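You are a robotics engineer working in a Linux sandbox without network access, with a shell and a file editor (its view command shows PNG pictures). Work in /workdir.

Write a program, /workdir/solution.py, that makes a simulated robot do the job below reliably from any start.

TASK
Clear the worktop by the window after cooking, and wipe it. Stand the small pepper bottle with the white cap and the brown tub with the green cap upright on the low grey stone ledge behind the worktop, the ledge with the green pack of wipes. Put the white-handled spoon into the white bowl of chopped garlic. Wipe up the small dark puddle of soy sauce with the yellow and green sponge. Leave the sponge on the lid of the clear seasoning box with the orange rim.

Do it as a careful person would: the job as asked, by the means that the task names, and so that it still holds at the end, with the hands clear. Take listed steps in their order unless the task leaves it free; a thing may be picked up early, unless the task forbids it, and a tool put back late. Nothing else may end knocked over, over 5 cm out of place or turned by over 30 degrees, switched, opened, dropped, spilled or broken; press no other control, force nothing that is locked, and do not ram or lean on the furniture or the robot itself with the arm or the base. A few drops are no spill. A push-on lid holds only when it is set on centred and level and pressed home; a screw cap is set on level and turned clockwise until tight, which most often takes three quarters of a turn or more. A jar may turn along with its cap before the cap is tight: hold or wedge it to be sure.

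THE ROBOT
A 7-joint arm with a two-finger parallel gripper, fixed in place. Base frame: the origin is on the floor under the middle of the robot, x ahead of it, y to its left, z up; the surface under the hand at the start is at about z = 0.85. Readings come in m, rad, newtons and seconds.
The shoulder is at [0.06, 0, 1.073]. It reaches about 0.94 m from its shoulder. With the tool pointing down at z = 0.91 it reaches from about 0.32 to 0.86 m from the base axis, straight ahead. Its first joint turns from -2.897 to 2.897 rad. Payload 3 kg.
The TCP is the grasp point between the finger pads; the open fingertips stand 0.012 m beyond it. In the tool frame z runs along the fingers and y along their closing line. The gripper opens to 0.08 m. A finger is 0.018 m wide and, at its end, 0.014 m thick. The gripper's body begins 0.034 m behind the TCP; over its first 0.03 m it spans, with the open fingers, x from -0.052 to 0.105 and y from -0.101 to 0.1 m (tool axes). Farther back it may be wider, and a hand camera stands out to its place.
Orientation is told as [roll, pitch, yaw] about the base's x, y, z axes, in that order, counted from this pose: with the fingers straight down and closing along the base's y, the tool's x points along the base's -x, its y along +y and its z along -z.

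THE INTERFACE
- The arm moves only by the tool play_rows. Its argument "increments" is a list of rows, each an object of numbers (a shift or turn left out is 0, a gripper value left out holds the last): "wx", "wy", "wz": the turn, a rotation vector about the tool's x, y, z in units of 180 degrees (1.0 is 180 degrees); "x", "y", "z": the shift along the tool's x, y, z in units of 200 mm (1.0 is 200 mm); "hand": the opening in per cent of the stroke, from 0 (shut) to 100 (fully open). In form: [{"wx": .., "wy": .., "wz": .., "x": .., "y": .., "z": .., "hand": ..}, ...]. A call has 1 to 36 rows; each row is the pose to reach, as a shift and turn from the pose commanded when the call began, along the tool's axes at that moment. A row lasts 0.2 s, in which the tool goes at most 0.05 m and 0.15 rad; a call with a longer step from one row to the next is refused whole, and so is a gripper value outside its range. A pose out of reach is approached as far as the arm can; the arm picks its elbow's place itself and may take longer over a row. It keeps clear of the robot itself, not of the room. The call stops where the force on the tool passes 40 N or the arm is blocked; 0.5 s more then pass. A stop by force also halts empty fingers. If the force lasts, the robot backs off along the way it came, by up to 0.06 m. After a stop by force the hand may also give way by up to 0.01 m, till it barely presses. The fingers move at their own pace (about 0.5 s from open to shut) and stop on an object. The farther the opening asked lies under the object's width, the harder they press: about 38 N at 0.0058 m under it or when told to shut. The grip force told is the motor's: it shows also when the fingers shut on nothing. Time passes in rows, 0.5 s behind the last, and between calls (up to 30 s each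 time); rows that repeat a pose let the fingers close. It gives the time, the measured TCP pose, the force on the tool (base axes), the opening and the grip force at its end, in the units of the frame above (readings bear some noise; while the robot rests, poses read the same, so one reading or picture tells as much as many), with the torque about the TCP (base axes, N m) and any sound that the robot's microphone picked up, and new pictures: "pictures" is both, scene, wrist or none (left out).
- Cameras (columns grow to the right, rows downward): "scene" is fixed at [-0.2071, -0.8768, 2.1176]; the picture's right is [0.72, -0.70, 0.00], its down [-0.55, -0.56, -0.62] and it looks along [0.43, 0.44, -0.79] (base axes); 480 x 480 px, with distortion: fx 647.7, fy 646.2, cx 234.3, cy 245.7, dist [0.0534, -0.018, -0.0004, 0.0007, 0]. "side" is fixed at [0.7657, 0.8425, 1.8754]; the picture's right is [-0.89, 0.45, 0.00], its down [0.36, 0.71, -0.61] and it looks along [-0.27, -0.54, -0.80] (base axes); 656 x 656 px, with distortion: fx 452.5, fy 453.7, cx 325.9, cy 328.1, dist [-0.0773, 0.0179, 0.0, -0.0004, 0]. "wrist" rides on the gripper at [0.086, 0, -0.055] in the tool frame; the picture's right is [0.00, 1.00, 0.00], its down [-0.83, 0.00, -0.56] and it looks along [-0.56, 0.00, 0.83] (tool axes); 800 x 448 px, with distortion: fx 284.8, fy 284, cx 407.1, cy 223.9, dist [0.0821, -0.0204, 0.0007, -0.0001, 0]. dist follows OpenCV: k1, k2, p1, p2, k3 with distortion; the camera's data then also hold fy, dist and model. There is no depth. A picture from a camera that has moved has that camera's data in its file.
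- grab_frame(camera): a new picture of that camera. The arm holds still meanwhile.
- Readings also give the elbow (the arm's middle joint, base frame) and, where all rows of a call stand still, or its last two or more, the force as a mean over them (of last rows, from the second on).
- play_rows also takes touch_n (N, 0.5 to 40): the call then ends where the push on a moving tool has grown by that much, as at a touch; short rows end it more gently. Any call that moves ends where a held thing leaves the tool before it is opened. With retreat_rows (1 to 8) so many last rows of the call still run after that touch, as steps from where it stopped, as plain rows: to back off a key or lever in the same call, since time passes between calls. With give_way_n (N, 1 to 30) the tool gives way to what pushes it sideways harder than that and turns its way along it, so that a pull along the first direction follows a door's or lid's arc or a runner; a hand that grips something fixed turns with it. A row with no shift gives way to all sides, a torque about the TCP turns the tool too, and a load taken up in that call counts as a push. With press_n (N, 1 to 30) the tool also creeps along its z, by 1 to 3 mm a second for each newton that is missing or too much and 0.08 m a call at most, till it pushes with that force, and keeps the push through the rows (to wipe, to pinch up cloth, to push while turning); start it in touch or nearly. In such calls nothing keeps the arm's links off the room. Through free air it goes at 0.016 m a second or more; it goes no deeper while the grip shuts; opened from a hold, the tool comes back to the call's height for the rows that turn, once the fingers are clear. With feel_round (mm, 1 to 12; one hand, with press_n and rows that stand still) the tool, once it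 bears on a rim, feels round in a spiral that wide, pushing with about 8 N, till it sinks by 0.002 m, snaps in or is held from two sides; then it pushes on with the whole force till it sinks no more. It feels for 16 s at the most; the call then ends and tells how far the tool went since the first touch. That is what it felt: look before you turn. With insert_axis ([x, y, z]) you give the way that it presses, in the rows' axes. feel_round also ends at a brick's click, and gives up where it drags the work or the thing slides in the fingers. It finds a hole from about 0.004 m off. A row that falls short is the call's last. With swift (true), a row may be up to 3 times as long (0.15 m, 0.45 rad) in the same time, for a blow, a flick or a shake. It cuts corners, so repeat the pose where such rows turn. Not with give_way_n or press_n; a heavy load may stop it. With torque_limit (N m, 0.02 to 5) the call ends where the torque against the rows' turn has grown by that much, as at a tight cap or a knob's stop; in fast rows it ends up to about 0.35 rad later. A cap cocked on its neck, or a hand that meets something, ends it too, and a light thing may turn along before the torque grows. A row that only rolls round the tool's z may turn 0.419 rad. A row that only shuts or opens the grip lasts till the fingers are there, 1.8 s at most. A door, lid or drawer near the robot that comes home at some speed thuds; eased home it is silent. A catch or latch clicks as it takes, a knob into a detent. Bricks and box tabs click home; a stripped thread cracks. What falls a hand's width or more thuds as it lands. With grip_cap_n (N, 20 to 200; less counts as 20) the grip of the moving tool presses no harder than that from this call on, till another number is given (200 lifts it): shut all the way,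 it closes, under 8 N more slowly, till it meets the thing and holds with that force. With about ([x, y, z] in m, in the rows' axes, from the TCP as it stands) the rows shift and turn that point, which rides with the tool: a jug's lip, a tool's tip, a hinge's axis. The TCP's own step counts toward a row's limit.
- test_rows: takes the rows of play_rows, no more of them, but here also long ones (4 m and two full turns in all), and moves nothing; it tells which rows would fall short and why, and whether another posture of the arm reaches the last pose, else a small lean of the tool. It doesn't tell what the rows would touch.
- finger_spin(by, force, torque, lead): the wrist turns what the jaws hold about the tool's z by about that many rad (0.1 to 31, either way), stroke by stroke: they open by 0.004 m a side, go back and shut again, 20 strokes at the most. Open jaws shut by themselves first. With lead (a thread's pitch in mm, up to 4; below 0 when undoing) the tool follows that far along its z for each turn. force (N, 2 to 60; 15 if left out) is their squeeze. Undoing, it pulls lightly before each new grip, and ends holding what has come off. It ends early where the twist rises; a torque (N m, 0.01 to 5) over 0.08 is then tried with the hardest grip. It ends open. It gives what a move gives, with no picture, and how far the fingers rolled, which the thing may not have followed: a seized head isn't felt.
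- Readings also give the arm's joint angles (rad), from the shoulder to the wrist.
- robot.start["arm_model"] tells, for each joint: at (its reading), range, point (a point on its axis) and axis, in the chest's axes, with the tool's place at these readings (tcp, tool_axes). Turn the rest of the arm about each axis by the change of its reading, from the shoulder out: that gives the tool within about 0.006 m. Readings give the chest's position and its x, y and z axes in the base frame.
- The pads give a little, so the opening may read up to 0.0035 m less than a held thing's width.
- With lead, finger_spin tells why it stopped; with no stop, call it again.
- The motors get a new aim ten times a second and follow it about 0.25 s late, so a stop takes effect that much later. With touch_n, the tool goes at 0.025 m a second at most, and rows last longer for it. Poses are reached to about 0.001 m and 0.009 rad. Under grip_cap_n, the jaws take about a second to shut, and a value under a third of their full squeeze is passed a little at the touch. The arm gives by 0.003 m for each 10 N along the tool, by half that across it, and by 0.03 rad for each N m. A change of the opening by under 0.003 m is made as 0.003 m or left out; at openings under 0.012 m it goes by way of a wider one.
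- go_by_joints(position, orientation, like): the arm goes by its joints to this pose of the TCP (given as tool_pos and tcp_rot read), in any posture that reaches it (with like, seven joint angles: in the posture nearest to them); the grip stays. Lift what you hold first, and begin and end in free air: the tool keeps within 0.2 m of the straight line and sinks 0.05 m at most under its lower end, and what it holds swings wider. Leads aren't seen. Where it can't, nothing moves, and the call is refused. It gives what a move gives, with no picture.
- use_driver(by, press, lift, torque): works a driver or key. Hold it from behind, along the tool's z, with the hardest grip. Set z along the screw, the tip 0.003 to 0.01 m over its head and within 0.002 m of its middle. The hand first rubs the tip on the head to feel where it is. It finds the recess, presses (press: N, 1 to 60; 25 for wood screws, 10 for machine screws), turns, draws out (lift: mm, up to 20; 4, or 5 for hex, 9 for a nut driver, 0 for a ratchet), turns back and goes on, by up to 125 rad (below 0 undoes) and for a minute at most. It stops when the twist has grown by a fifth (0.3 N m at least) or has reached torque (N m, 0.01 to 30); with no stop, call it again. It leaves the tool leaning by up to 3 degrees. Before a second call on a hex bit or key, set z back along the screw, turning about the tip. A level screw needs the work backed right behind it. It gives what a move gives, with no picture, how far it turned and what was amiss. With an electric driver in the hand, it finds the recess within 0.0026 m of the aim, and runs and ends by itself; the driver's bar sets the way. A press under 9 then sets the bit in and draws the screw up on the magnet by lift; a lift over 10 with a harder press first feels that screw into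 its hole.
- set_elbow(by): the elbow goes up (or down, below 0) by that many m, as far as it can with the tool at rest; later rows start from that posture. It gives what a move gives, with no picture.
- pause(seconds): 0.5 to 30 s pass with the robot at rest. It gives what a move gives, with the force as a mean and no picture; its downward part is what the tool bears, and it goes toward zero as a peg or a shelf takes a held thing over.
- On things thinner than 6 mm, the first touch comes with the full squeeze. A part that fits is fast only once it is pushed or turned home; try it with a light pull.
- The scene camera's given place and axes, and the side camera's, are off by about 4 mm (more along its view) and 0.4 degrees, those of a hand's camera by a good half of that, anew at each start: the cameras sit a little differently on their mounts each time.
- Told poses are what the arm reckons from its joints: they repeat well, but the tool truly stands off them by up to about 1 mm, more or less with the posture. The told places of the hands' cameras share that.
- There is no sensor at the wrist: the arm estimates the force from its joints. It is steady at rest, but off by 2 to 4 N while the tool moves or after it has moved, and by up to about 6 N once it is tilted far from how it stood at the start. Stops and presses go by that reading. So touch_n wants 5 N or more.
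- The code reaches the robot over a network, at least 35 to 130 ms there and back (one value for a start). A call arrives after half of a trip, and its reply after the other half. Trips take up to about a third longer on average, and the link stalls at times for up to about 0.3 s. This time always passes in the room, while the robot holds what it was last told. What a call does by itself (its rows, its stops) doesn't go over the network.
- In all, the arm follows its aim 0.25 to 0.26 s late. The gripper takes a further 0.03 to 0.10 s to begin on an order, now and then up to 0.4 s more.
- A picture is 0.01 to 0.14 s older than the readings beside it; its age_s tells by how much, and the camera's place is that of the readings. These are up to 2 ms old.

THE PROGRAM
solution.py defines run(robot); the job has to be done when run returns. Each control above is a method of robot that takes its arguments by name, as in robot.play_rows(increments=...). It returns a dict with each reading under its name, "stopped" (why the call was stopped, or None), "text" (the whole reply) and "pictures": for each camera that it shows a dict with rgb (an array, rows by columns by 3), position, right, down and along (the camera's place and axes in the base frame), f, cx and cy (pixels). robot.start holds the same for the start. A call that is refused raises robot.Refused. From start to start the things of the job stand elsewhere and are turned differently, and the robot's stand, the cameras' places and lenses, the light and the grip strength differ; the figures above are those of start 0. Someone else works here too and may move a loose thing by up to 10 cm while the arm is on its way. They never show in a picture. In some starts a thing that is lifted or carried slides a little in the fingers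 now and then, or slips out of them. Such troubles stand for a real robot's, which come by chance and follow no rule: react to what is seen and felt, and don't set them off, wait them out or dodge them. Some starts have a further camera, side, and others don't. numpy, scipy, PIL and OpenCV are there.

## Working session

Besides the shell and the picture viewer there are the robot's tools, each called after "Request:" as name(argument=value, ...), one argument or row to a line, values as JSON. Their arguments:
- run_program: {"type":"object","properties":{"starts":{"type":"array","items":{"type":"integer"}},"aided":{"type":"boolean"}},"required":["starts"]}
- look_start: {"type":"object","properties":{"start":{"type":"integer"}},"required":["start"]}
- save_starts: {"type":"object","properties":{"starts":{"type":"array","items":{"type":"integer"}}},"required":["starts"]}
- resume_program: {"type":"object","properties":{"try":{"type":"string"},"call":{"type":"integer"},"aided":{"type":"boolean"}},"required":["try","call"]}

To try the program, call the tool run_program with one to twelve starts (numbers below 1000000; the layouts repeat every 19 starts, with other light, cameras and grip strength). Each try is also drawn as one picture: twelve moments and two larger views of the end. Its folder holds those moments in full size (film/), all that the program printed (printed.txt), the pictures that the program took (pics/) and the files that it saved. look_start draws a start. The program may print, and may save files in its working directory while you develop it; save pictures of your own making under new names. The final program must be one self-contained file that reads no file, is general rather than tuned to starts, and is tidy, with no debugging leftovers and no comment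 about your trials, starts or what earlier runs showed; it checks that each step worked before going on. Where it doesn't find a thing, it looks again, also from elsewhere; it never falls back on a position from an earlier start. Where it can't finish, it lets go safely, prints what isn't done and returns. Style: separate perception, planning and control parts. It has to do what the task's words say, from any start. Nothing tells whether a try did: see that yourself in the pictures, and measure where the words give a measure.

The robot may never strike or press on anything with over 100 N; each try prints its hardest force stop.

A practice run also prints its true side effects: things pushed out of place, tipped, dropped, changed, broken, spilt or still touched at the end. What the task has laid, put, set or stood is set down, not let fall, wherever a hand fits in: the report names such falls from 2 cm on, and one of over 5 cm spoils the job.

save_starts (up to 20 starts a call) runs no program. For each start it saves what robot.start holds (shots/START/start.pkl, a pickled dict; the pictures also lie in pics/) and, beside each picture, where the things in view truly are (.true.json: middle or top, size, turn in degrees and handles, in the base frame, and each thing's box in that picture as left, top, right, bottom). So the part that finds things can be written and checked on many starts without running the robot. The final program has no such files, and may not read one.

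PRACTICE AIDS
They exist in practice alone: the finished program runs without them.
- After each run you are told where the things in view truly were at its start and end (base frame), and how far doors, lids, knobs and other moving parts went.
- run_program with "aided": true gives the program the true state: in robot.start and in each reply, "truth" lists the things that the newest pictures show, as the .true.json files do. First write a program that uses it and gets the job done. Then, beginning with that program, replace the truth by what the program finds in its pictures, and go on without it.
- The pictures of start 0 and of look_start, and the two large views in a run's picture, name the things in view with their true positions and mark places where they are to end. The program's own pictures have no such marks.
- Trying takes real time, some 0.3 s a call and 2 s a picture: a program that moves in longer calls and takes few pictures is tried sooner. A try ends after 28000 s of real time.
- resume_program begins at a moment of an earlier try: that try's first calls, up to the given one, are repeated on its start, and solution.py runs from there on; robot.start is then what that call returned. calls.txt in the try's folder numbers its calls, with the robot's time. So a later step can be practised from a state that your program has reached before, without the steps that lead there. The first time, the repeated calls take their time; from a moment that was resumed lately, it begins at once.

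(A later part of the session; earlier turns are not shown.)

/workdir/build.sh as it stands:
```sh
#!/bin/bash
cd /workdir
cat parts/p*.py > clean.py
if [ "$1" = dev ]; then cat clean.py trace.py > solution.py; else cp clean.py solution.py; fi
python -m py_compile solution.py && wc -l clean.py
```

```bash
cd /workdir && cat parts/p3_spoon.py parts/p4_scene.py
```

```text
def spoon_scores(views, poses, blur):
    """How well the spoon's outline and white handle fit the views, for rows of x, y, z, yaw and pitch."""
    rims = [at_height(HANDLE, 0.0), at_height(SCOOP, 0.005)]
    along = np.concatenate([np.roll(rim, 1, 0) - np.roll(rim, -1, 0) for rim in rims])
    along *= blur / np.linalg.norm(along, axis=1, keepdims=True)
    rim, across = np.concatenate(rims), np.cross(along, UP)
    model = np.concatenate([rim + across, rim - across, rim + along, rim - along, at_height(HANDLE_FACE, 0.003)])
    turns = Rotation.from_euler("yz", poses[:, [4, 3]]).as_matrix()
    points = poses[:, None, :3] + model @ turns.transpose(0, 2, 1)
    cuts = len(rim) * np.arange(1, 5)
    total, weight = 0.07, 0.2
    for view in views:
        colour, seen = view.sample(points)
        outer, inner, ahead, behind, face = np.split(colour, cuts, axis=1)
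        over, lengthwise = (((a - b) ** 2).sum(-1) for a, b in ((outer, inner), (ahead, behind)))
        fit = np.hstack([(over - lengthwise) / (over + lengthwise + 0.1 ** 2), white(*np.moveaxis(face, -1, 0))])
        seen = np.hstack([seen[:, :len(rim)], seen[:, cuts[-1]:]])
        total, weight = total + fit * seen, weight + seen
    handle, scoop, face = (part.mean(1) for part in np.split(total / weight, [len(HANDLE), len(rim)], axis=1))
    return (0.65 * handle + 0.35 * scoop) * (0.5 + 0.5 * face)


def fit_spoon(views, guess):
    """Improves a guess of the spoon's pose by drawing ever more poses like the best ones so far."""
    random = np.random.default_rng(0)
    mean, covariance = np.r_[guess.point, guess.yaw, guess.pitch], np.diag([0.004, 0.004, 0.005, 0.06, 0.13]) ** 2
    for blur in np.geomspace(0.003, 0.0012, 14):
        poses = random.multivariate_normal(mean, covariance, 250)
        best = poses[np.argsort(spoon_scores(views, poses, blur))[-25:]]
        covariance = 0.35 * covariance + 0.65 * (best - mean).T @ (best - mean) / len(best)
        mean = best.mean(axis=0)
    return Sighting(mean[:3], mean[3], spoon_scores(views, mean[None], 0.0015)[0], mean[4])


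def fits_on_level(views, shape, centre, reach, z):
    """A few poses of the shape with its top near height z: matched roughly, then fitted closely."""
    if shape is SPOON:
        matches = best_matches(views, shape, z, centre, reach, 0.002, np.arange(48) * np.pi / 24, count=2, arcs=2)
        flipped = [replace(m, point=m.place([2 * HANDLE[:, 0].mean(), 0]), yaw=m.yaw + np.pi) for m in matches]
        return [fit_spoon(views, replace(match, pitch=0.1)) for match in matches + flipped]
    yaws = np.arange(0, shape.period, np.pi / 18) if shape.period else np.zeros(1)
    spread = np.radians(np.arange(-7.5, 8, 1.5)) if shape.period else np.zeros(1)
    cell = min(0.003, np.ptp(shape.border, axis=0).min() / 20)
    return [fine for rough in best_matches(views, shape, z, centre, reach, cell, yaws, count=3)
            for fine in best_matches(views, shape, z, rough.xy, 0.008, 0.001, rough.yaw + spread, arcs=5)]


def best_fit(fits, shape):
    return max((fit for fit in fits if fit.score >= shape.least_score), key=lambda fit: fit.score, default=None)


def find(views, shape, centre, reach):
    """The thing of this shape within reach of the centre, or None."""
    return best_fit([fit for level in shape.levels
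                     for fit in fits_on_level(views, shape, centre, reach, level + shape.height)], shape)


def find_again(views, shape, expected, reach=0.03):
    """The thing near where it is expected, or None."""
    fits = ([fit_spoon(views, expected)] if shape is SPOON
            else fits_on_level(views, shape, expected.xy, reach, expected.point[2]))
    return best_fit([fit for fit in fits if np.linalg.norm(fit.point - expected.point) <= reach], shape)


@dataclass(frozen=True)
class Ledge:
    edge: np.ndarray  # the point of its front edge that lies nearest to the wipes
    yaw: float        # of the way from that edge onto the ledge


@dataclass(frozen=True)
class Puddle:
    xy: np.ndarray
    cells: np.ndarray


def mosaic(views, grid, z):
    """The mean colour of a level plane over the views, and where it is in sight."""
    colours, weights = zip(*(view.warp(grid, z) for view in views))
    weight = sum(weights)
    return sum(c * w[..., None] for c, w in zip(colours, weights)) / (weight[..., None] + 1e-6), weight > 0.05


def find_ledge(views, wipes):
    """The ledge that the wipes lie on, by the long dark band that its shaded front makes."""
    grid = Grid(wipes.xy, 0.5, 0.003)
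    colour, seen = mosaic(views, grid, LEDGE)
    light = np.where(seen, colour[..., 0], np.nan)
    depths = np.arange(-0.26, 0.1, 0.004)
    lines = np.stack(np.meshgrid(depths, np.arange(-0.4, 0.4, 0.005)), -1)
    best, ledge = 0.25, None
    for yaw in bearing(wipes.xy) + np.radians(np.arange(-75, 75)):
        strip = ndimage.map_coordinates(light, grid.index(wipes.xy + turned(lines, yaw)), order=1, cval=np.nan)
        band = np.minimum(strip[:, :-18], strip[:, 18:]) - strip[:, 12:-6]
        share = np.nan_to_num(ramp(band, 0.05, 0.45) * (band < 0.9)).mean(axis=0)
        if share.max() > best:
            best, ledge = share.max(), Ledge(wipes.xy + (depths[12 + share.argmax()] + 0.012) * heading(yaw), yaw)
    return ledge


def find_puddle(views, centre, reach):
    """The small dark patch that lies flat and alone on the worktop, or None."""
    grid = Grid(centre, reach, 0.002)
    colour, seen = mosaic(views, grid, WORKTOP)
    seen = ndimage.binary_erosion(seen)
    light, red, blue = cv2.split(colour)
    background = cv2.morphologyEx(light, cv2.MORPH_CLOSE, np.ones((45, 45), np.uint8))
    patches, _ = ndimage.label(ndimage.binary_opening(seen & (light < background - 0.4), iterations=3))
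    sharpness = np.hypot(*evidence(views, grid, WORKTOP, [])[:2])
    best, puddle = 0.3, None
    for label in np.nonzero(np.abs(np.bincount(patches.ravel()) * grid.cell ** 2 - 0.0035) < 0.003)[0]:
        away = ndimage.distance_transform_edt(patches != label) * grid.cell
        inside, border, ring = away == 0, away == grid.cell, (away > 0.008) & (away < 0.025)
        stone = np.percentile(light[ring], 10)
        tint = np.hypot(np.median(red[inside]) - 0.1, np.median(blue[inside]))
        score = (sharpness[border].mean() * ramp(stone - np.median(light[inside]), 0.1, 0.6)
                 * ramp(stone, -1.0, -0.6) * ramp(tint, 0.35, 0.2) * seen[away < 0.025].all())
        if score > best:
            cells = grid.place(*np.nonzero(inside))
            best, puddle = score, Puddle(cells.mean(axis=0), cells)
    return puddle


def stain_left(views, puddle):
    """How much darker than the stone round it the worst part of the puddle's place is; None if out of sight."""
    grid = Grid(puddle.xy, 0.08, 0.002)
    colour, seen = mosaic(views, grid, WORKTOP)
    places = grid.place(*np.indices(seen.shape))
    away = cKDTree(puddle.cells).query(places)[0]
    inside, ring = away < 0.004, seen & (away > 0.008) & (away < 0.025)
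    if not seen[inside].all():
        return None
    x, y = np.moveaxis(places - puddle.xy, -1, 0)
    terms = np.stack([np.ones_like(x), x, y, x * x, x * y, y * y], -1)
    stone = terms @ np.linalg.lstsq(terms[ring], colour[..., 0][ring], rcond=None)[0]
    return float(ndimage.gaussian_filter(stone - colour[..., 0], 2.5)[inside].max())


def stereo_points(view, others):
    """Points of the scene in one view, from the depth at which the other views match it best."""
    def texture(source):
        light = cv2.pyrDown(source.colour[..., 0] - 0.5 * source.colour[..., 2])
        return (light - cv2.GaussianBlur(light, (0, 0), 2.5)) * cv2.erode(source.seen, np.ones((9, 9)))[::2, ::2]

    def local(image):
        return cv2.blur(image, (5, 5))

    halve = np.diag([0.5, 0.5, 1.0])
    to_ray = np.linalg.inv(halve @ view.lens @ view.axes)
    own = texture(view)
    own_spread = local(own * own) + 1e-4
    depths = 1 / np.linspace(1 / 0.13, 1 / 0.8, 140)
    first, second = np.zeros((2, len(depths), *own.shape), np.float32)
    for other in others:
        source, to_pixel = texture(other), halve @ other.lens @ other.axes
        for k, depth in enumerate(depths):
            homography = to_pixel @ (to_ray + np.outer(view.position - other.position, [0, 0, 1 / depth]))
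            warped = cv2.warpPerspective(source, homography, own.shape[::-1],
                                         flags=cv2.INTER_LINEAR | cv2.WARP_INVERSE_MAP)
            match = local(own * warped) / np.sqrt(own_spread * (local(warped * warped) + 1e-4))
            second[k] = np.maximum(second[k], np.minimum(first[k], match))
            first[k] = np.maximum(first[k], match)
    match = (first + second) / 2
    layer, best = match.argmax(axis=0), match.max(axis=0)
    rival = np.where(np.abs(np.arange(len(depths))[:, None, None] - layer) > 5, match, 0).max(axis=0)
    rows, columns = np.nonzero((best > 0.75) & (rival < best - 0.12) & (layer > 0) & (layer < len(depths) - 1))
    rays = np.stack([columns, rows, np.ones_like(rows)], -1) @ to_ray.T
    return view.position + rays * depths[layer[rows, columns], None]


def measure_clutter(views):
    """Points on top of whatever stands on the worktop, kept where two views agree on them."""
    clouds = [stereo_points(view, views[max(0, i - 2):i] + views[i + 1:i + 3]) for i, view in enumerate(views)]
    kept = []
    for i, cloud in enumerate(clouds):
        distances = cKDTree(np.concatenate(clouds[:i] + clouds[i + 1:])).query(cloud, k=4, distance_upper_bound=0.01)[0]
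        kept.append(cloud[(distances[:, -1] < 0.006) & (cloud[:, 2] > WORKTOP + 0.02)])
    points = np.unique(np.round(np.concatenate(kept) / 0.004), axis=0) * 0.004
    points = points[cKDTree(points).query_ball_point(points, 0.012, return_length=True) >= 10]
    tree = cKDTree(points)
    _, lumps = connected_components(tree.sparse_distance_matrix(tree, 0.009), directed=False)
    points = points[np.bincount(lumps, minlength=1)[lumps] >= 60][::-1]
    tops = points[np.unique(points[:, :2], axis=0, return_index=True)[1]] - STEREO_NOISE * UP
    tops[tops[:, 2] > WORKTOP + 0.16, 2] = TALLEST  # thin necks of bottles escape the stereo
    return tops[tops[:, 2] > WORKTOP + 0.025]
```

```bash
cd /workdir && cat parts/p5_plan.py
```

```text
class Scene:
    """What is known of the kitchen: the things of the job as solids, and all else as points."""

    def __init__(self):
        self.things = {}
        self.last_seen = {}
        self.fallen = set()  # things that slipped out and have not been set down since
        self.clutter = np.zeros((0, 3))
        self.ledge = None
        self.puddle = None

    def solid(self, shape):
        return self.things[shape].place(np.concatenate([shape.body * share for share in (1, 0.75, 0.5, 0.25)]))

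    def note(self, shape, sighting):
        self.things[shape] = sighting
        self.last_seen[shape] = sighting.place(shape.body.mean(axis=0))[:2]
        self.add_clutter(np.zeros((0, 3)))

    def add_clutter(self, points):
        self.clutter = np.vstack([self.clutter, points])
        for shape in self.things:
            solid = self.solid(shape)
            beside = cKDTree(solid[:, :2]).query(self.clutter[:, :2], distance_upper_bound=STEREO_FRINGE)[0]
            above = np.maximum(self.clutter[:, 2] - solid[:, 2].max(), 0)
            self.clutter = self.clutter[np.hypot(beside, above) > STEREO_FRINGE]

    def obstacles(self, near, reach, without=()):
        points = np.concatenate([self.clutter] + [self.solid(shape) for shape in self.things if shape not in without])
        return points[np.linalg.norm(points[:, :2] - near[:2], axis=1) < reach]

    def stands_on(self, shape, level):
        return abs(self.things[shape].point[2] - shape.height - level) < 0.012

    def is_on_ledge(self, shape):
        return self.stands_on(shape, LEDGE) and (self.things[shape].xy - self.ledge.edge) @ heading(self.ledge.yaw) > 0.04

    def spoon_is_in_bowl(self):
        spoon, bowl = self.things[SPOON], self.things[BOWL]
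        middle, scoop = spoon.place([[0.045, 0], SCOOP.mean(axis=0)]) - bowl.point
        return np.linalg.norm(middle[:2]) < 0.062 and np.linalg.norm(scoop[:2]) < 0.06 and scoop[2] < -0.005

    def sponge_is_on_lid(self):
        return self.stands_on(SPONGE, LID) and np.linalg.norm(self.things[SPONGE].xy - self.things[BOX].xy) < 0.03


# ========================================================================================== planning

CRUISE = TALLEST + 0.035   # the empty hand passes over everything at this height
NEAREST = 0.285            # to the shoulder's upright axis
SHOULDER = np.array([0.06, 0.0, 1.073])
WRIST_MIDDLE = 0.78        # the tool's yaw from the arm's bearing with the last joint in mid range
FULL_OPENING = 0.08
AMPLE = 0.025              # more room than this round the hand is no gain
SPOON_SLOPE = np.radians(19)
YAWS = np.arange(24) * np.pi / 12


class Setback(Exception):
    """A step cannot go on as planned."""


class Missing(Setback):
    """Something that a step needs is nowhere to be seen."""


@dataclass(frozen=True, eq=False)
class Pose:
    position: np.ndarray
    yaw: float
    pitch: float = 0.0
    roll: float = 0.0

    @property
    def axes(self):
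        return tool_axes(self.yaw, self.pitch, self.roll)

    @property
    def swing(self):
        """The way that the arm points."""
        return bearing(self.position - SHOULDER)

    @property
    def twist(self):
        """How far the wrist is turned from the middle of its range."""
        return wrap(self.yaw - self.swing - WRIST_MIDDLE)

    def at(self, z):
        return replace(self, position=at_height(self.position, z))

    def raised(self, by):
        return self.at(self.position[2] + by)


@dataclass(frozen=True)
class Grip:
    """How a thing is held."""
    depth: float    # of the tool's point under the thing's top
    opening: float  # to come and go with
    closing: float
    widths: tuple   # the least and most that the fingers read while they hold it


GRIPS = {PEPPER: Grip(0.028, FULL_OPENING, 0.0, (0.03, 0.066)),
         TUB: Grip(0.028, FULL_OPENING, 0.0, (0.038, 0.06)),
         SPOON: Grip(-0.007, 0.036, 0.0, (0.006, 0.022)),
         SPONGE: Grip(0.009, FULL_OPENING, 0.037, (0.03, 0.066))}


@dataclass(frozen=True)
class Load:
    """The thing in the hand."""
    shape: Shape
    taken: Sighting
    grasp: Pose

    @property
    def points(self):
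        """Its top and bottom outlines in the tool's axes."""
        top = self.taken.place(self.shape.body)
        return (np.vstack([top, top - self.shape.height * UP]) - self.grasp.position) @ self.grasp.axes

    def block(self, slide=0.0):
        low, high = self.points.min(axis=0), self.points.max(axis=0)
        return low[0], high[0], low[1], high[1], high[2] + slide

    def sighting(self, pose):
        """Where it is with the hand at this pose."""
        turn = pose.axes @ self.grasp.axes.T
        tip = turn @ (self.taken.place([1.0, 0.0]) - self.taken.point)
        return Sighting(pose.position + turn @ (self.taken.point - self.grasp.position), bearing(tip), 0.0,
                        -np.arcsin(tip[2]))


def farthest(z):
    """How far from the shoulder's upright axis the tool gets at this height, pointing down."""
    wrist_height = z + 0.21 - SHOULDER[2]
    return np.sqrt(np.maximum(0.712 ** 2 - wrist_height ** 2, 0)) + 0.088


def radius_of(positions):
    return np.linalg.norm((positions - SHOULDER)[..., :2], axis=-1)


def spare_reach(positions):
    """How far these positions lie inside the ring that the arm reaches."""
    radius = radius_of(positions)
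    return np.minimum(radius - NEAREST, farthest(positions[..., 2]) - radius)


def within_reach(positions):
    """The positions, moved level to where the arm can get."""
    radius, z = radius_of(positions), positions[..., 2]
    scale = np.clip(radius, NEAREST, farthest(z)) / radius
    return at_height(SHOULDER + (positions - SHOULDER) * scale[..., None], z)


def is_reachable(pose):
    return spare_reach(pose.position) > 0


def hand_blocks(opening):
    """The body, camera mount, knuckles and fingers: the span in the tool's x and y, and the z at which each ends."""
    half = opening / 2
    return [(-0.034, 0.034, -0.101, 0.101, -0.034),
            (-0.052, 0.105, -0.03, 0.03, -0.034),
            (-0.012, 0.012, -half - 0.032, half + 0.032, -0.016),
            (-0.009, 0.009, -half - 0.015, half + 0.015, 0.012)]


def gaps(points, pose, blocks):
    """The distance of each point from the blocks and the way that they came; below 0 inside."""
    x, y, z = ((points - pose.position) @ pose.axes).T
    result = np.full(len(points), 1.0)
    for x_from, x_to, y_from, y_to, z_end in blocks:
        beyond = np.stack([np.maximum(x_from - x, x - x_to), np.maximum(y_from - y, y - y_to), z - z_end])
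        result = np.minimum(result, np.linalg.norm(np.maximum(beyond, 0), axis=0) + np.minimum(beyond.max(axis=0), 0))
    return result


def clearance(points, pose, blocks):
    return gaps(points, pose, blocks).min(initial=1.0)


def strain(pose):
    """What it costs, in terms of room, to bring the wrist or the reach near the end of its range."""
    return (0.001 * pose.twist ** 2 + 0.1 * max(0.0, abs(pose.twist) - 2.2)
            + 0.2 * max(0.0, 0.04 - spare_reach(pose.position)))


def merit(points, pose, blocks):
    return min(clearance(points, pose, blocks), AMPLE) - strain(pose)


def best_pose(poses, points, blocks, bonus=lambda pose: 0.0):
    pose = max(poses, key=lambda pose: merit(points, pose, blocks) + bonus(pose), default=None)
    if pose is None or clearance(points, pose, blocks) < -0.006:
        raise Setback("there is no room for the hand")
    return pose


def keeps_yaw(pose, yaw):
    return yaw is not None and abs(wrap(pose.yaw - yaw)) < 0.13


def route(start, goal, step):
    """Poses one step apart on the straight way, bent where it would pass too near the robot or too far from it."""
    shares = np.linspace(0, 1, 200)
    line = start.position + np.outer(shares, goal.position - start.position)
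    line[1:] = within_reach(line[1:])
    angles = np.array([start.yaw, start.pitch, start.roll])
    turns = np.array([goal.swing + goal.twist - start.swing - start.twist,
                      goal.pitch - start.pitch, goal.roll - start.roll])
    effort = np.maximum(np.linalg.norm(np.diff(line, axis=0), axis=1) / step, np.linalg.norm(turns) / 0.12 / 199)
    effort = np.r_[0, np.cumsum(effort + 1e-9)]
    stops = np.interp(np.linspace(0, effort[-1], int(np.ceil(effort[-1])) + 1)[1:], effort, shares)
    return [Pose(np.array([np.interp(share, shares, axis) for axis in line.T]), *(angles + share * turns))
            for share in stops]


def plan_carrying_height(scene, load, start, goal):
    """The lowest height at which the hand and its load pass clear of everything on the way."""
    blocks = hand_blocks(GRIPS[load.shape].widths[1]) + [load.block(slide=0.02)]
    z = max(start.position[2], goal.position[2], load.grasp.position[2] + 0.03)
    for pose in [start] + route(start.at(z), goal.at(z), 0.015):
        points = scene.obstacles(pose.position, 0.2)
        while clearance(points, pose.at(z), blocks) < 0.012 and z < CRUISE + 0.12:
            z += 0.01
    return z


def plan_sweep(again):
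    """Viewpoints over all the worktop; a further sweep looks from other places and turned aside."""
    radius, z, aside = ((0.33, 1.27, 0.0), (0.34, 1.29, 0.5), (0.33, 1.21, -0.5))[again % 3]
    return [Pose(at_height((radius + 0.05 * (k % 2)) * heading(yaw), z), yaw + aside)
            for k, yaw in enumerate(np.linspace(-1.1, 1.5 - 0.2 * abs(aside), 11))]


def plan_scan(xy, wide):
    """Three viewpoints over a place; the wide ones stand higher and further back."""
    yaw = bearing(xy)
    back, z, aside = (0.11, 1.26, 0.07) if wide else (0.025, CRUISE, 0.05)
    return [Pose(within_reach(at_height(xy + turned(offset, yaw), z)), yaw)
            for offset in ((-back, aside), (0.045 - back, 0), (-back, -aside))]


def plan_glances(scene, shape, here):
    """Viewpoints from which a thing shows beside what the hand holds, the better ones first."""
    thing = scene.things[shape]
    poses = [Pose(at_height(thing.xy + turned((-0.01, aside), yaw), thing.point[2] + 0.15), yaw)
             for yaw in YAWS[::2] for aside in (-0.09, 0.09)]
    points, blocks = scene.obstacles(thing.xy, 0.3), hand_blocks(FULL_OPENING)
    ahead = heading(scene.ledge.yaw if scene.ledge else bearing(thing.xy))
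    poses = [pose for pose in poses if is_reachable(pose) and abs((pose.position[:2] - thing.xy) @ ahead) < 0.045]
    return sorted(poses, key=lambda pose: 0.004 * abs(wrap(pose.yaw - here.yaw)) - merit(points, pose, blocks)
                  + 0.03 * np.linalg.norm(pose.position - here.position))


def plan_spoon_grasp(scene, yaw_now):
    """The fingers go down round the handle as far as they can, and lean along with a spoon that slopes much."""
    spoon = scene.things[SPOON]
    is_steep = abs(spoon.pitch) > 0.28
    level = next((level for level in (LID, LEDGE) if spoon.point[2] > level - 0.004 and not is_steep), WORKTOP)
    costs = {}
    for along, turn, lean in product((0, -0.02, -0.04, 0.015), (0, np.pi), (1, 0.7, 0.4) if is_steep else (0,)):
        point = spoon.place([along, 0])
        z = max(point[2] - 0.002, level + 0.0145)
        pose = Pose(at_height(point, z), spoon.yaw + turn, lean * spoon.pitch * np.cos(turn))
        costs[pose] = 0.3 * abs(along) + 0.0016 * turn + 0.01 * (1 - lean) - 0.003 * keeps_yaw(pose, yaw_now)
    ignored = (SPOON, BOWL, BOX) if level == LID else (SPOON, BOWL)
    points = [scene.obstacles(spoon.xy, 0.25, without=ignored), spoon.place(SCOOP),
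              at_height(spoon.xy + circle(0.21), WORKTOP + 0.004)]
    if BOWL in scene.things:
        points.append(scene.things[BOWL].place(BOWL.body))
    return best_pose(costs, np.vstack(points), hand_blocks(GRIPS[SPOON].opening), lambda pose: -costs[pose])


def plan_grasp(scene, shape, yaw_now=None):
    if shape is SPOON:
        return plan_spoon_grasp(scene, yaw_now)
    thing, grip = scene.things[shape], GRIPS[shape]
    yaws = thing.yaw + np.array([0, np.pi]) if shape.period else YAWS
    points = scene.obstacles(thing.xy, 0.2, without=(shape, BOX) if scene.stands_on(shape, LID) else (shape,))
    return best_pose([Pose(thing.point - grip.depth * UP, yaw) for yaw in yaws], points, hand_blocks(grip.opening),
                     lambda pose: 0.003 * keeps_yaw(pose, yaw_now))


def plan_ledge_spot(scene, shape, keep_free=()):
    """Where to stand a bottle: near, with room round it, and out of the way of the hand poses to keep free."""
    radius, grip = shape.body.max(), GRIPS[shape]
    offsets = np.array([(depth, aside) for depth in np.arange(0.075, 0.2, 0.02) for aside in np.arange(-0.28, 0.29, 0.02)])
    spots = at_height(scene.ledge.edge + turned(offsets, scene.ledge.yaw), LEDGE + shape.height)
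    points = scene.obstacles(scene.ledge.edge, 0.5, without=(shape,))
    points = points[points[:, 2] > LEDGE + 0.018]
    room = cKDTree(points[:, :2]).query(spots[:, :2])[0] - radius
    for pose in keep_free:
        room = np.minimum(room, gaps(spots, pose, hand_blocks(FULL_OPENING)) - radius + 0.02)
    usable = (room > 0.008) & (spare_reach(spots + 0.07 * UP) > 0)
    poses = [Pose(spot - grip.depth * UP, scene.ledge.yaw + turn)
             for spot in spots[usable] for turn in np.arange(-3, 4) * np.pi / 6]
    nearest = cKDTree(spots[:, :2])

    def bonus(pose):
        distance = np.linalg.norm(pose.position[:2] - scene.things[shape].xy)
        return min(room[nearest.query(pose.position[:2])[1]], 0.035) - 0.03 * distance

    return best_pose(poses, points[points[:, 2] > LEDGE + 0.04], hand_blocks(grip.opening), bonus)


def plan_later_work(scene, shape):
    """The hand poses still to come that a bottle on the ledge must not block."""
    poses = []
    with suppress(Setback):
        if SPOON in scene.things:
            poses.append(plan_grasp(scene, SPOON))
    with suppress(Setback):
        if shape is PEPPER and TUB in scene.things and not scene.is_on_ledge(TUB):
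            poses.append(plan_ledge_spot(scene, TUB, poses))
    return poses


def plan_spoon_in_bowl(scene, load):
    """The scoop goes down the far side of the bowl and the handle over the rim, pointing away from the puddle."""
    bowl = scene.things[BOWL]
    flip = wrap(load.grasp.yaw - load.taken.yaw)
    pitch = load.grasp.pitch + (SPOON_SLOPE - load.taken.pitch) * np.sign(np.cos(flip))
    poses = []
    for yaw in YAWS:
        pose = Pose(np.zeros(3), yaw + flip, pitch)
        tip = at_height(bowl.xy + 0.058 * heading(yaw), WORKTOP + 0.03)
        poses.append(replace(pose, position=tip - load.sighting(pose).place([SPOON_TIP, 0])))
    points = scene.obstacles(bowl.xy, 0.3, without=(BOWL,))
    tree = cKDTree(points)
    away = bearing((scene.puddle.xy if scene.puddle else 2 * bowl.xy) - bowl.xy)

    def bonus(pose):
        spoon = load.sighting(pose)
        return min(tree.query(spoon.place(HANDLE))[0].min(), 0.03) + 0.012 * np.cos(spoon.yaw - away)

    return best_pose(filter(is_reachable, poses), points, hand_blocks(GRIPS[SPOON].opening), bonus)


def plan_wipe(scene, load):
    """The corners of a path to and fro over the puddle, along the worktop, as long as there is room for."""
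    puddle, z = scene.puddle, WORKTOP + SPONGE.height - GRIPS[SPONGE].depth
    across = scene.ledge.yaw if scene.ledge else scene.things[BOX].yaw
    points, blocks = scene.obstacles(puddle.xy, 0.3), hand_blocks(0.045) + [load.block()]

    def pose_at(lane, along, yaw):
        return Pose(within_reach(at_height(puddle.xy + turned((lane, along), across), z)), yaw)

    def room(along, yaw):
        return min(clearance(points, pose_at(lane, along, yaw), blocks) for lane in (-0.01, 0.01))

    def free_length(sign, yaw):
        lengths = sign * np.arange(0.0, 0.075, 0.01)
        return ([0.0] + list(takewhile(lambda along: room(along, yaw) >= min(0.01, room(0, yaw)), lengths[1:])))[-1]

    yaw = max(across + YAWS, key=lambda yaw: min(room(0, yaw), 0.014) - strain(pose_at(0, 0, yaw))
              + 0.004 * abs(np.sin(yaw - across)) + 0.05 * (free_length(1, yaw) - free_length(-1, yaw)))
    far, near = sorted((free_length(1, yaw), free_length(-1, yaw)), key=abs, reverse=True)
    if abs(far - near) < 0.04 or clearance(points, pose_at(0, 0, yaw), blocks) < -0.006:
        raise Setback("there is no room to wipe")
    passes = zip(2 * (0.0, 0.01, -0.01, 0.0), 4 * ((far, 0.0, near), (near, 0.0, far)))
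    return [pose_at(lane, along, yaw) for lane, stops in passes for along in stops]


def plan_sponge_on_lid(scene, yaw_now):
    box = scene.things[BOX]
    position = at_height(box.xy, LID + SPONGE.height - GRIPS[SPONGE].depth)
    return best_pose([Pose(position, yaw) for yaw in YAWS], scene.obstacles(box.xy, 0.2, without=(BOX,)),
                     hand_blocks(FULL_OPENING), lambda pose: -0.002 * abs(wrap(pose.yaw - yaw_now)))
```

```bash
cd /workdir && cat parts/p6_control.py; cat trace.py; cat mkdrop.py; cat droptest.py
```

```text
# =========================================================================================== control

class Arm:
    """Moves, grips and looks, and raises a Setback where the arm is stopped or loses what it holds."""

    def __init__(self, robot):
        self.robot = robot
        self.reading = robot.start
        self.load = None
        self.lost = None  # a load that has slipped out
        self.opening = FULL_OPENING

    @property
    def pose(self):
        return Pose(np.array(self.reading["tool_pos"], float), *self.reading["tcp_rot"][::-1])

    @property
    def z(self):
        return self.reading["tool_pos"][2]

    @property
    def stride(self):
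        return 0.025 if self.load else 0.04

    def holds(self, shape):
        least, most = GRIPS[shape].widths
        return least < self.reading["grip_width"] < most and self.reading["grip_force"] > 2.5

    def _check_load(self):
        if self.load and not self.holds(self.load.shape):
            self.lost, self.load = self.load, None
            raise Setback(f"the {self.lost.shape.name} slipped out of the fingers")

    def _check_stop(self):
        if self.reading["stopped"]:
            raise Setback(f"the arm was stopped: {self.reading['stopped']}")

    def _play(self, poses, **options):
        """Goes through the poses, or as far as it gets before it is stopped."""
        for first in range(0, len(poses), 36):
            here, part = self.pose, poses[first:first + 36]
            rows = [dict(zip(("x", "y", "z", "wx", "wy", "wz"),
                             np.r_[(pose.position - here.position) @ here.axes / 0.2,
                                   Rotation.from_matrix(here.axes.T @ pose.axes).as_rotvec() / np.pi].tolist()))
                    for pose in part]
            try:
                self.reading = self.robot.play_rows(increments=rows, **options)
            except self.robot.Refused as refusal:
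                raise Setback(f"a move was refused: {refusal}") from refusal
            self._check_load()
            if self.reading["stopped"]:
                return
            if np.linalg.norm(self.pose.position - part[-1].position) > 0.03:
                raise Setback("the arm fell short")

    def move(self, *goals, step=None, **options):
        poses = [self.pose]
        for goal in goals:
            poses += route(poses[-1], goal, step or self.stride)
        self._play(poses[1:], **options)
        self._check_stop()

    def cross(self, goal):
        """Goes through free air in short legs, so that the elbow never drifts far to the side."""
        self.unwind()
        poses = route(self.pose, goal, self.stride)
        for leg in np.array_split(poses, -(-len(poses) // 9)):
            self._play(leg)
            self._check_stop()
            self.unwind()

    def lower(self, goal, force, step=0.004):
        """Goes down to the goal gently; tells whether it touched something first."""
        touched_at = None
        for _ in range(5):
            self._play(route(self.pose, goal, step), touch_n=force)
            if not self.reading["stopped"]:
                return False
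            if self.z < goal.position[2] + 0.016 or (touched_at is not None and touched_at - self.z < 0.003):
                break
            touched_at = self.z
        return True

    def unwind(self):
        """Brings the arm back into its upright plane, bit by bit, so that the tool hardly stirs."""
        drift_before = np.inf
        while 0.25 < abs(self.reading["joint angles"][2]) < drift_before - 0.1:
            joints, pose = np.array(self.reading["joint angles"]), self.pose
            drift_before = abs(joints[2])
            upright = [pose.swing, joints[1], 0.0, joints[3], 0.0, joints[5], -WRIST_MIDDLE - pose.twist]
            like = joints + (upright - joints) * min(1.0, 0.45 / drift_before)
            with suppress(self.robot.Refused):
                self.reading = self.robot.go_by_joints(position=self.reading["tool_pos"],
                                                       orientation=self.reading["tcp_rot"], like=like.tolist())
                self._check_load()
                self._check_stop()

    def grip(self, opening):
        for _ in range(2):
            self.reading = self.robot.play_rows(increments=[{"hand": 100 * opening / FULL_OPENING}] * 2)
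            if not self.reading["stopped"]:
                break

    def look(self):
        """A view from the hand's camera, without the fingers and what they hold."""
        view, pose = View(self.robot.grab_frame(camera="wrist")["pictures"]["wrist"]), self.pose
        finger = np.array([(x, self.reading["grip_width"] / 2 + y, z) for x in (-0.01, 0.01)
                           for y, z in ((-0.002, 0.013), (0.016, 0.013), (-0.002, -0.014), (0.004, -0.034), (0.034, -0.034))])
        for part in [finger, finger * [1, -1, 1]] + ([self.load.points] if self.load else []):
            view.hide(pose.position + part @ pose.axes.T)
        return view


class Job:
    """The steps of the task. Each looks first, and does nothing if it finds its work done."""

    def __init__(self, robot):
        self.arm = Arm(robot)
        self.scene = Scene()
        self.sweeps = 0

    # ---- getting about

    def travel(self, goal):
        """Goes up, over and down to the goal."""
        arm, here = self.arm, self.arm.pose
        if arm.load:
            z = plan_carrying_height(self.scene, arm.load, here, goal)
        elif np.linalg.norm((goal.position - here.position)[:2]) < 0.02 and abs(wrap(goal.yaw - here.yaw)) < 0.15:
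            return arm.move(goal)
        else:
            z = max(CRUISE, goal.position[2], here.position[2])
        if z > arm.z + 0.005:
            arm.move(here.at(z))
        arm.cross(goal.at(z))
        if z > goal.position[2] + 0.005:
            arm.move(goal)

    def views_from(self, poses):
        views = []
        for pose in poses:
            self.travel(pose)
            views.append(self.arm.look())
        return views

    # ---- finding things

    def sweep(self):
        """Looks over the whole worktop and notes whatever is not known yet."""
        scene, poses = self.scene, plan_sweep(self.sweeps)
        if abs(bearing(self.arm.pose.position) - bearing(poses[-1].position)) < 1.3:
            poses.reverse()
        self.sweeps += 1
        views = self.views_from(poses)
        for shape in (BOX, BOWL, PEPPER, TUB, SPONGE, SPOON):
            if shape not in scene.things:
                near_box = shape is SPOON and BOX in scene.things and self.sweeps == 1
                sighting = find(views, shape, *((scene.things[BOX].xy, 0.2) if near_box else EVERYWHERE))
                if sighting:
                    scene.note(shape, sighting)
        if not scene.ledge:
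            wipes = find(views, WIPES, *EVERYWHERE)
            scene.ledge = wipes and find_ledge(views, wipes)
        scene.puddle = scene.puddle or find_puddle(views, *EVERYWHERE)
        scene.add_clutter(measure_clutter(views))

    def search(self, name, is_found):
        """Sweeps the worktop again, from other places, until the thing is found."""
        for sweeps_left in (2, 1, 0):
            if is_found():
                return
            if sweeps_left:
                self.sweep()
        raise Missing(f"the {name} was not found")

    def scan_for(self, shape):
        """Looks closely for a thing round where it was last seen; tells whether it is there."""
        scene = self.scene
        scene.things.pop(shape, None)
        for wide in (False, True) if shape in scene.last_seen else ():
            views = self.views_from(plan_scan(scene.last_seen[shape], wide))
            sighting = find(views, shape, scene.last_seen[shape], 0.25 if wide else 0.17)
            if sighting:
                scene.note(shape, sighting)
                scene.add_clutter(measure_clutter(views))
                return True
        scene.last_seen.pop(shape, None)
        return False

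    def locate(self, shape):
        self.search(shape.name, lambda: self.scan_for(shape))

    def confirm(self, shape, reach=0.03, views=None):
        """Tells whether the thing shows where it is thought to be, and notes its place."""
        sighting = find_again(views or [self.arm.look()], shape, self.scene.things[shape], reach)
        if sighting:
            self.scene.note(shape, sighting)
        return sighting is not None

    def confirm_with_load(self, shape):
        views = []
        for pose in plan_glances(self.scene, shape, self.arm.pose)[:3]:
            views += self.views_from([pose])
            if self.confirm(shape, 0.13, views):
                return
        raise Setback(f"the {shape.name} is not where it was")

    # ---- taking and leaving things

    def come_over(self, shape):
        """Brings the hand over a thing, and follows it if it has been moved meanwhile."""
        scene = self.scene
        for _ in range(4):
            before = scene.things[shape]
            self.travel(plan_grasp(scene, shape).at(before.point[2] + 0.085))
            view = self.arm.look()
            seen = find_again([view], shape, before)
            if seen and np.linalg.norm(seen.xy - before.xy) < 0.015:
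                scene.note(shape, replace(seen, point=view.in_line(seen.point, before.point[2]), pitch=before.pitch))
                return
            self.locate(shape)
        raise Setback(f"the {shape.name} does not show where it was found")

    def take(self, shape):
        arm, scene, grip = self.arm, self.scene, GRIPS[shape]
        arm.opening = grip.opening
        self.come_over(shape)
        grasp = plan_grasp(scene, shape, arm.pose.yaw)
        arm.grip(grip.opening)
        self.travel(grasp.at(scene.things[shape].point[2] + 0.04))
        arm.lower(grasp, force=8, step=0.01)
        if np.linalg.norm(arm.pose.position - grasp.position) > 0.005:
            raise Setback(f"the fingers did not get round the {shape.name}")
        arm.grip(grip.closing)
        if not arm.holds(shape):
            raise Setback(f"the fingers missed the {shape.name}")
        taken = scene.things.pop(shape)
        arm.load = Load(shape, replace(taken, point=at_height(taken.xy, grasp.position[2] + grip.depth)), grasp)

    def release(self, pose):
        """Opens the fingers, notes the thing as lying under this pose, and lifts the hand off it."""
        load, self.arm.load = self.arm.load, None
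        self.scene.note(load.shape, load.sighting(pose))
        self.scene.fallen.discard(load.shape)
        self.arm.grip(GRIPS[load.shape].opening)
        self.arm.move(self.arm.pose.raised(0.03), step=0.01)
        self.arm.move(pose.raised(0.115))

    def set_down(self, pose):
        """Lowers the load till it stands, which may be early if it has slid in the fingers."""
        name = self.arm.load.shape.name
        self.travel(pose.raised(0.045))
        if not self.arm.lower(pose.raised(-0.012), force=6) or self.arm.z > pose.position[2] + 0.038:
            raise Setback(f"the {name} did not come to rest at the right height")
        self.release(pose)

    def let_go(self):
        """Puts back whatever the hand still holds, or else sets it down on the spot, and lifts the hand clear."""
        arm = self.arm
        with suppress(Setback):
            if arm.load:
                grasp = arm.load.grasp
                self.travel(grasp.raised(0.04))
                arm.lower(grasp.raised(-0.005), force=6)
                self.release(grasp)
        with suppress(Setback):
            if arm.load:
                arm.lower(arm.pose.at(WORKTOP), force=6)
                self.release(arm.pose)
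        if arm.lost:
            self.scene.last_seen[arm.lost.shape] = arm.lost.sighting(arm.pose).xy
            self.scene.fallen.add(arm.lost.shape)
        arm.grip(arm.opening)
        arm.lost = None
        with suppress(Setback):
            arm.move(arm.pose.at(max(arm.z, CRUISE)), step=0.02)

    # ---- the steps

    def survey(self):
        here = self.arm.pose
        self.arm.move(replace(here, position=at_height(0.36 * heading(bearing(here.position)), 1.26)))
        self.arm.grip(FULL_OPENING)
        self.sweep()

    def stand_on_ledge(self, shape):
        scene = self.scene
        self.search("ledge", lambda: scene.ledge)
        self.locate(shape)
        if scene.is_on_ledge(shape) and shape not in scene.fallen:
            return
        spot = plan_ledge_spot(scene, shape, plan_later_work(scene, shape))
        self.take(shape)
        self.set_down(spot)
        if not (self.confirm(shape) and scene.is_on_ledge(shape)):
            raise Setback(f"the {shape.name} does not show upright on the ledge")

    def put_spoon_in_bowl(self):
        arm, scene = self.arm, self.scene
        self.locate(BOWL)
        self.locate(SPOON)
        if scene.spoon_is_in_bowl() and SPOON not in scene.fallen:
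            return
        self.take(SPOON)
        self.confirm_with_load(BOWL)
        pose = plan_spoon_in_bowl(scene, arm.load)
        self.travel(pose.raised(0.05))
        arm.lower(pose, force=6)
        if arm.z > pose.position[2] + 0.02:
            raise Setback("the spoon did not go down into the bowl")
        self.release(arm.pose)
        if not (self.confirm(SPOON) and scene.spoon_is_in_bowl()):
            raise Setback("the spoon does not show in the bowl")

    def wipe_puddle(self):
        arm, scene = self.arm, self.scene
        self.search("puddle", lambda: scene.puddle)
        scene.add_clutter(measure_clutter(self.views_from(plan_scan(scene.puddle.xy, wide=False))))
        self.locate(SPONGE)
        self.take(SPONGE)
        for _ in range(4):
            start, *corners = plan_wipe(scene, arm.load)
            self.travel(start.raised(0.035))
            if not arm.lower(start.raised(-0.012), force=5) or arm.z > start.position[2] + 0.02:
                raise Setback("the sponge did not come down on the worktop")
            arm.move(*[corner.at(arm.z) for corner in corners], step=0.01, press_n=6)
            self.travel(Pose(at_height(scene.puddle.xy + 0.035 * heading(start.yaw), WORKTOP + 0.18), start.yaw))
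            stain = stain_left([arm.look()], scene.puddle)
            if stain is not None and stain < CLEAN:
                return
        raise Setback("a stain still shows")

    def leave_sponge_on_lid(self):
        if not self.arm.load:
            self.locate(BOX)
            self.locate(SPONGE)
            if self.scene.sponge_is_on_lid() and SPONGE not in self.scene.fallen:
                return
            self.take(SPONGE)
        self.confirm_with_load(BOX)
        self.set_down(plan_sponge_on_lid(self.scene, self.arm.pose.yaw))
        if not (self.confirm(SPONGE) and self.scene.sponge_is_on_lid()):
            raise Setback("the sponge does not show on the lid")

    def attempt(self, step):
        """Tries a step a few times; returns None once it has worked, or else the last reason why not."""
        reason = None
        for _ in range(5):
            try:
                return step()
            except Setback as setback:
                reason = setback
                self.let_go()
                if isinstance(reason, Missing):
                    break
        return reason

    def is_still_there(self, shape):
        with suppress(Setback):
            self.travel(plan_scan(self.scene.last_seen[shape], wide=False)[1])
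            return self.confirm(shape, reach=0.015)
        return False


def run(robot):
    job = Job(robot)
    steps = [("stand the pepper bottle on the ledge", PEPPER, lambda: job.stand_on_ledge(PEPPER)),
             ("stand the tub on the ledge", TUB, lambda: job.stand_on_ledge(TUB)),
             ("put the spoon into the bowl", SPOON, job.put_spoon_in_bowl),
             ("wipe up the puddle", None, job.wipe_puddle),
             ("leave the sponge on the lid", SPONGE, job.leave_sponge_on_lid)]
    job.attempt(job.survey)
    reasons = {task: job.attempt(step) for task, _, step in steps}
    for task, shape, step in steps:
        if shape and not reasons[task] and not job.is_still_there(shape):
            reasons[task] = job.attempt(step)
    job.let_go()
    undone = [f"Not done: {task} ({reason})." for task, reason in reasons.items() if reason]
    print("\n".join(undone) or "All done.")


# ---- dev trace
import time as _time, traceback as _tb, json as _json
_LOG = open('log.txt', 'w'); _T0 = _time.time(); _ARM = [None]
def _f(x):
    if isinstance(x, Shape): return x.name
    if isinstance(x, Pose): return 'P(%.3f %.3f %.3f y%.0f p%.0f tw%.1f)' % (*x.position, np.degrees(x.yaw), np.degrees(x.pitch), x.twist)
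    if isinstance(x, Sighting): return 'S(%.3f %.3f %.3f y%.0f p%.0f s%.2f)' % (*x.point, np.degrees(x.yaw), np.degrees(x.pitch), x.score)
    if isinstance(x, Puddle): return 'Puddle%s n%d' % (np.round(x.xy, 3), len(x.cells))
    if isinstance(x, (float, np.floating)): return '%.3f' % x
    if isinstance(x, (list, tuple)): return '[' + ' '.join(_f(y) for y in x[:4]) + ']'
    if isinstance(x, (View, Scene, Job, Arm, Load)): return ''
    if isinstance(x, np.ndarray): return str(np.round(x, 3)) if x.size < 5 else 'arr%s' % (x.shape,)
    if callable(x): return getattr(x,'__name__','fn')
    return str(x)
def _log(*a):
    r = _ARM[0].reading if _ARM[0] else {'t': 0}
    _LOG.write('%5.0f t%6.1f ' % (_time.time() - _T0, r['t']) + ' '.join(map(str, a)) + '\n'); _LOG.flush()
def _wrap(owner, name, state=False):
    fn = owner[name] if isinstance(owner, dict) else getattr(owner, name)
    def w(*a, **k):
        if a and isinstance(a[0], Job): _ARM[0] = a[0].arm
        try: r = fn(*a, **k)
        except Setback as e:
            _log('  !!', name, e); raise
        except Exception:
            _log(_tb.format_exc()); raise
        d = _ARM[0].reading if _ARM[0] else None
        _log(name, ' '.join(_f(x) for x in a if not isinstance(x, list)), '->', _f(r), *([_f(_ARM[0].pose), 'w%.4f g%.1f' % (d['grip_width'], d['grip_force']), 'F', np.round(d['contact_force'], 1), 'elb%.2f' % d['elbow'][2]] if state else []))
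        return r
    if isinstance(owner, dict): owner[name] = w
    else: setattr(owner, name, w)
for _n in 'find find_again find_ledge find_puddle stain_left plan_grasp plan_ledge_spot plan_spoon_in_bowl plan_wipe plan_sponge_on_lid plan_carrying_height'.split(): _wrap(globals(), _n)
for _n in 'lower grip'.split(): _wrap(Arm, _n, True)
for _n in 'sweep attempt let_go'.split(): _wrap(Job, _n, True)
_bp = best_pose
def best_pose(poses, points, blocks, bonus=lambda pose: 0.0):
    p = _bp(poses, points, blocks, bonus); _log('   clearance %.3f' % clearance(points, p, blocks)); return p
_play = Arm._play
def _p(self, poses, **o):
    w0 = self.reading['grip_width']
    try: return _play(self, poses, **o)
    finally:
        d = self.reading
        if d['stopped'] and 'as much as was asked' not in d['stopped']: _log('  STOP', d['stopped'][:150], _f(self.pose))
        if abs(d['grip_width'] - w0) > 0.002: _log('  WIDTH %.4f > %.4f g%.1f' % (w0, d['grip_width'], d['grip_force']), _f(self.pose))
        if not d['stopped'] and 'press_n' not in o and np.linalg.norm(self.pose.position - poses[-1].position) > 0.005: _log('  SHORT', _f(poses[-1]), _f(self.pose))
        _log('      q', np.round(d['joint angles'], 2), _f(self.pose), 'elb%.2f' % d['elbow'][2])
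        for l in d['text'].split('\n'):
            if 'out of reach' in l: _log('  SHORT', l)
        if d['elbow'][2] < 1.12: _log('  LOWELBOW', d['elbow'])
        for l in d['text'].split('\n'):
            if 'sound' in l or 'heard' in l: _log('  SOUND', l)
Arm._play = _p
_look = Arm.look
def _l(self):
    v = _look(self); d = self.reading
    with open('truth.jsonl', 'a') as f: f.write(_json.dumps(dict(t=d['t'], cams={'wrist': 0}, w=d['grip_width'], pos=list(d['tool_pos']), rot=list(d['tcp_rot']), load=self.load.points.tolist() if self.load else None, truth=d.get('truth'))) + '\n')
    return v
Arm.look = _l

_unw = Arm.unwind
def _u(self):
    q0 = np.array(self.reading['joint angles']); t0 = self.reading['t']; p0 = self.pose.position
    try: _unw(self)
    except Setback as e: _log('  !! unwind', e); raise
    d = self.reading
    if abs(q0[2]) > 0.25: _log('   unwind', np.round(q0, 2), np.round(d['joint angles'], 2), '%.1fs' % (d['t'] - t0), '%.4f' % np.linalg.norm(self.pose.position - p0), d['stopped'] or '', 'SHORT' if abs(d['joint angles'][2]) > 0.25 else '', 'LOAD' if self.load else '')
Arm.unwind = _u
import sys,pickle,subprocess
# usage: mkdrop.py start:name:share:nth ...
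plan=[]
for a in sys.argv[1:]:
    s,n,sh,k=a.split(':'); plan.append((pickle.load(open(f'shots/{s}/start.pkl','rb'))['pictures']['scene']['f'],n,float(sh),int(k)))
subprocess.run(['./build.sh','dev'])
src=open('solution.py').read().replace("_look = Arm.look","_look = Arm.look\nPLAN = %r"%plan)
open('solution.py','w').write(src+open('droptest.py').read()); print(plan)


# ---- drop test: opens the fingers in the middle of a carry
def run(robot):
    f = robot.start['pictures']['scene']['f']
    name, share, nth = min(PLAN, key=lambda row: abs(row[0] - f))[1:]
    target = dict(pepper=PEPPER, tub=TUB, spoon=SPOON, sponge=SPONGE)[name]
    job = Job(robot); state = dict(n=0)
    cross = Arm.cross
    def dropping(self, goal):
        if self.load and self.load.shape is target:
            state['n'] += 1
            if state['n'] == nth:
                poses = route(self.pose, goal, self.stride); k = int(share * len(poses)); here = self.pose
                rows = [dict(zip(("x", "y", "z", "wx", "wy", "wz"), np.r_[(p.position - here.position) @ here.axes / 0.2, Rotation.from_matrix(here.axes.T @ p.axes).as_rotvec() / np.pi].tolist())) for p in poses[:k + 2]]
                rows[max(k - 1, 0)]['hand'] = min(100, 100 * (self.reading['grip_width'] + (0.025 if target is SPONGE else 0.008)) / 0.08)
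                self.reading = robot.play_rows(increments=rows)
                robot.pause(seconds=2)
                self.reading = robot.play_rows(increments=[dict(hand=0)] * 2, pictures='both')
                _log('DROPPED', name, _f(self.pose), [(t['name'], t.get('centre'), t.get('tilt'), t.get('yaw')) for t in self.reading['truth'] if name in t['name']])
                self._check_load()
        return cross(self, goal)
    Arm.cross = dropping
    job.attempt(job.survey)
    if target is SPOON:
        job.attempt(lambda: job.stand_on_ledge(PEPPER))
    steps = {PEPPER: [lambda: job.stand_on_ledge(PEPPER)], TUB: [lambda: job.stand_on_ledge(TUB)], SPOON: [job.put_spoon_in_bowl], SPONGE: [job.wipe_puddle, job.leave_sponge_on_lid]}[target]
    print(name, [job.attempt(step) for step in steps])
```

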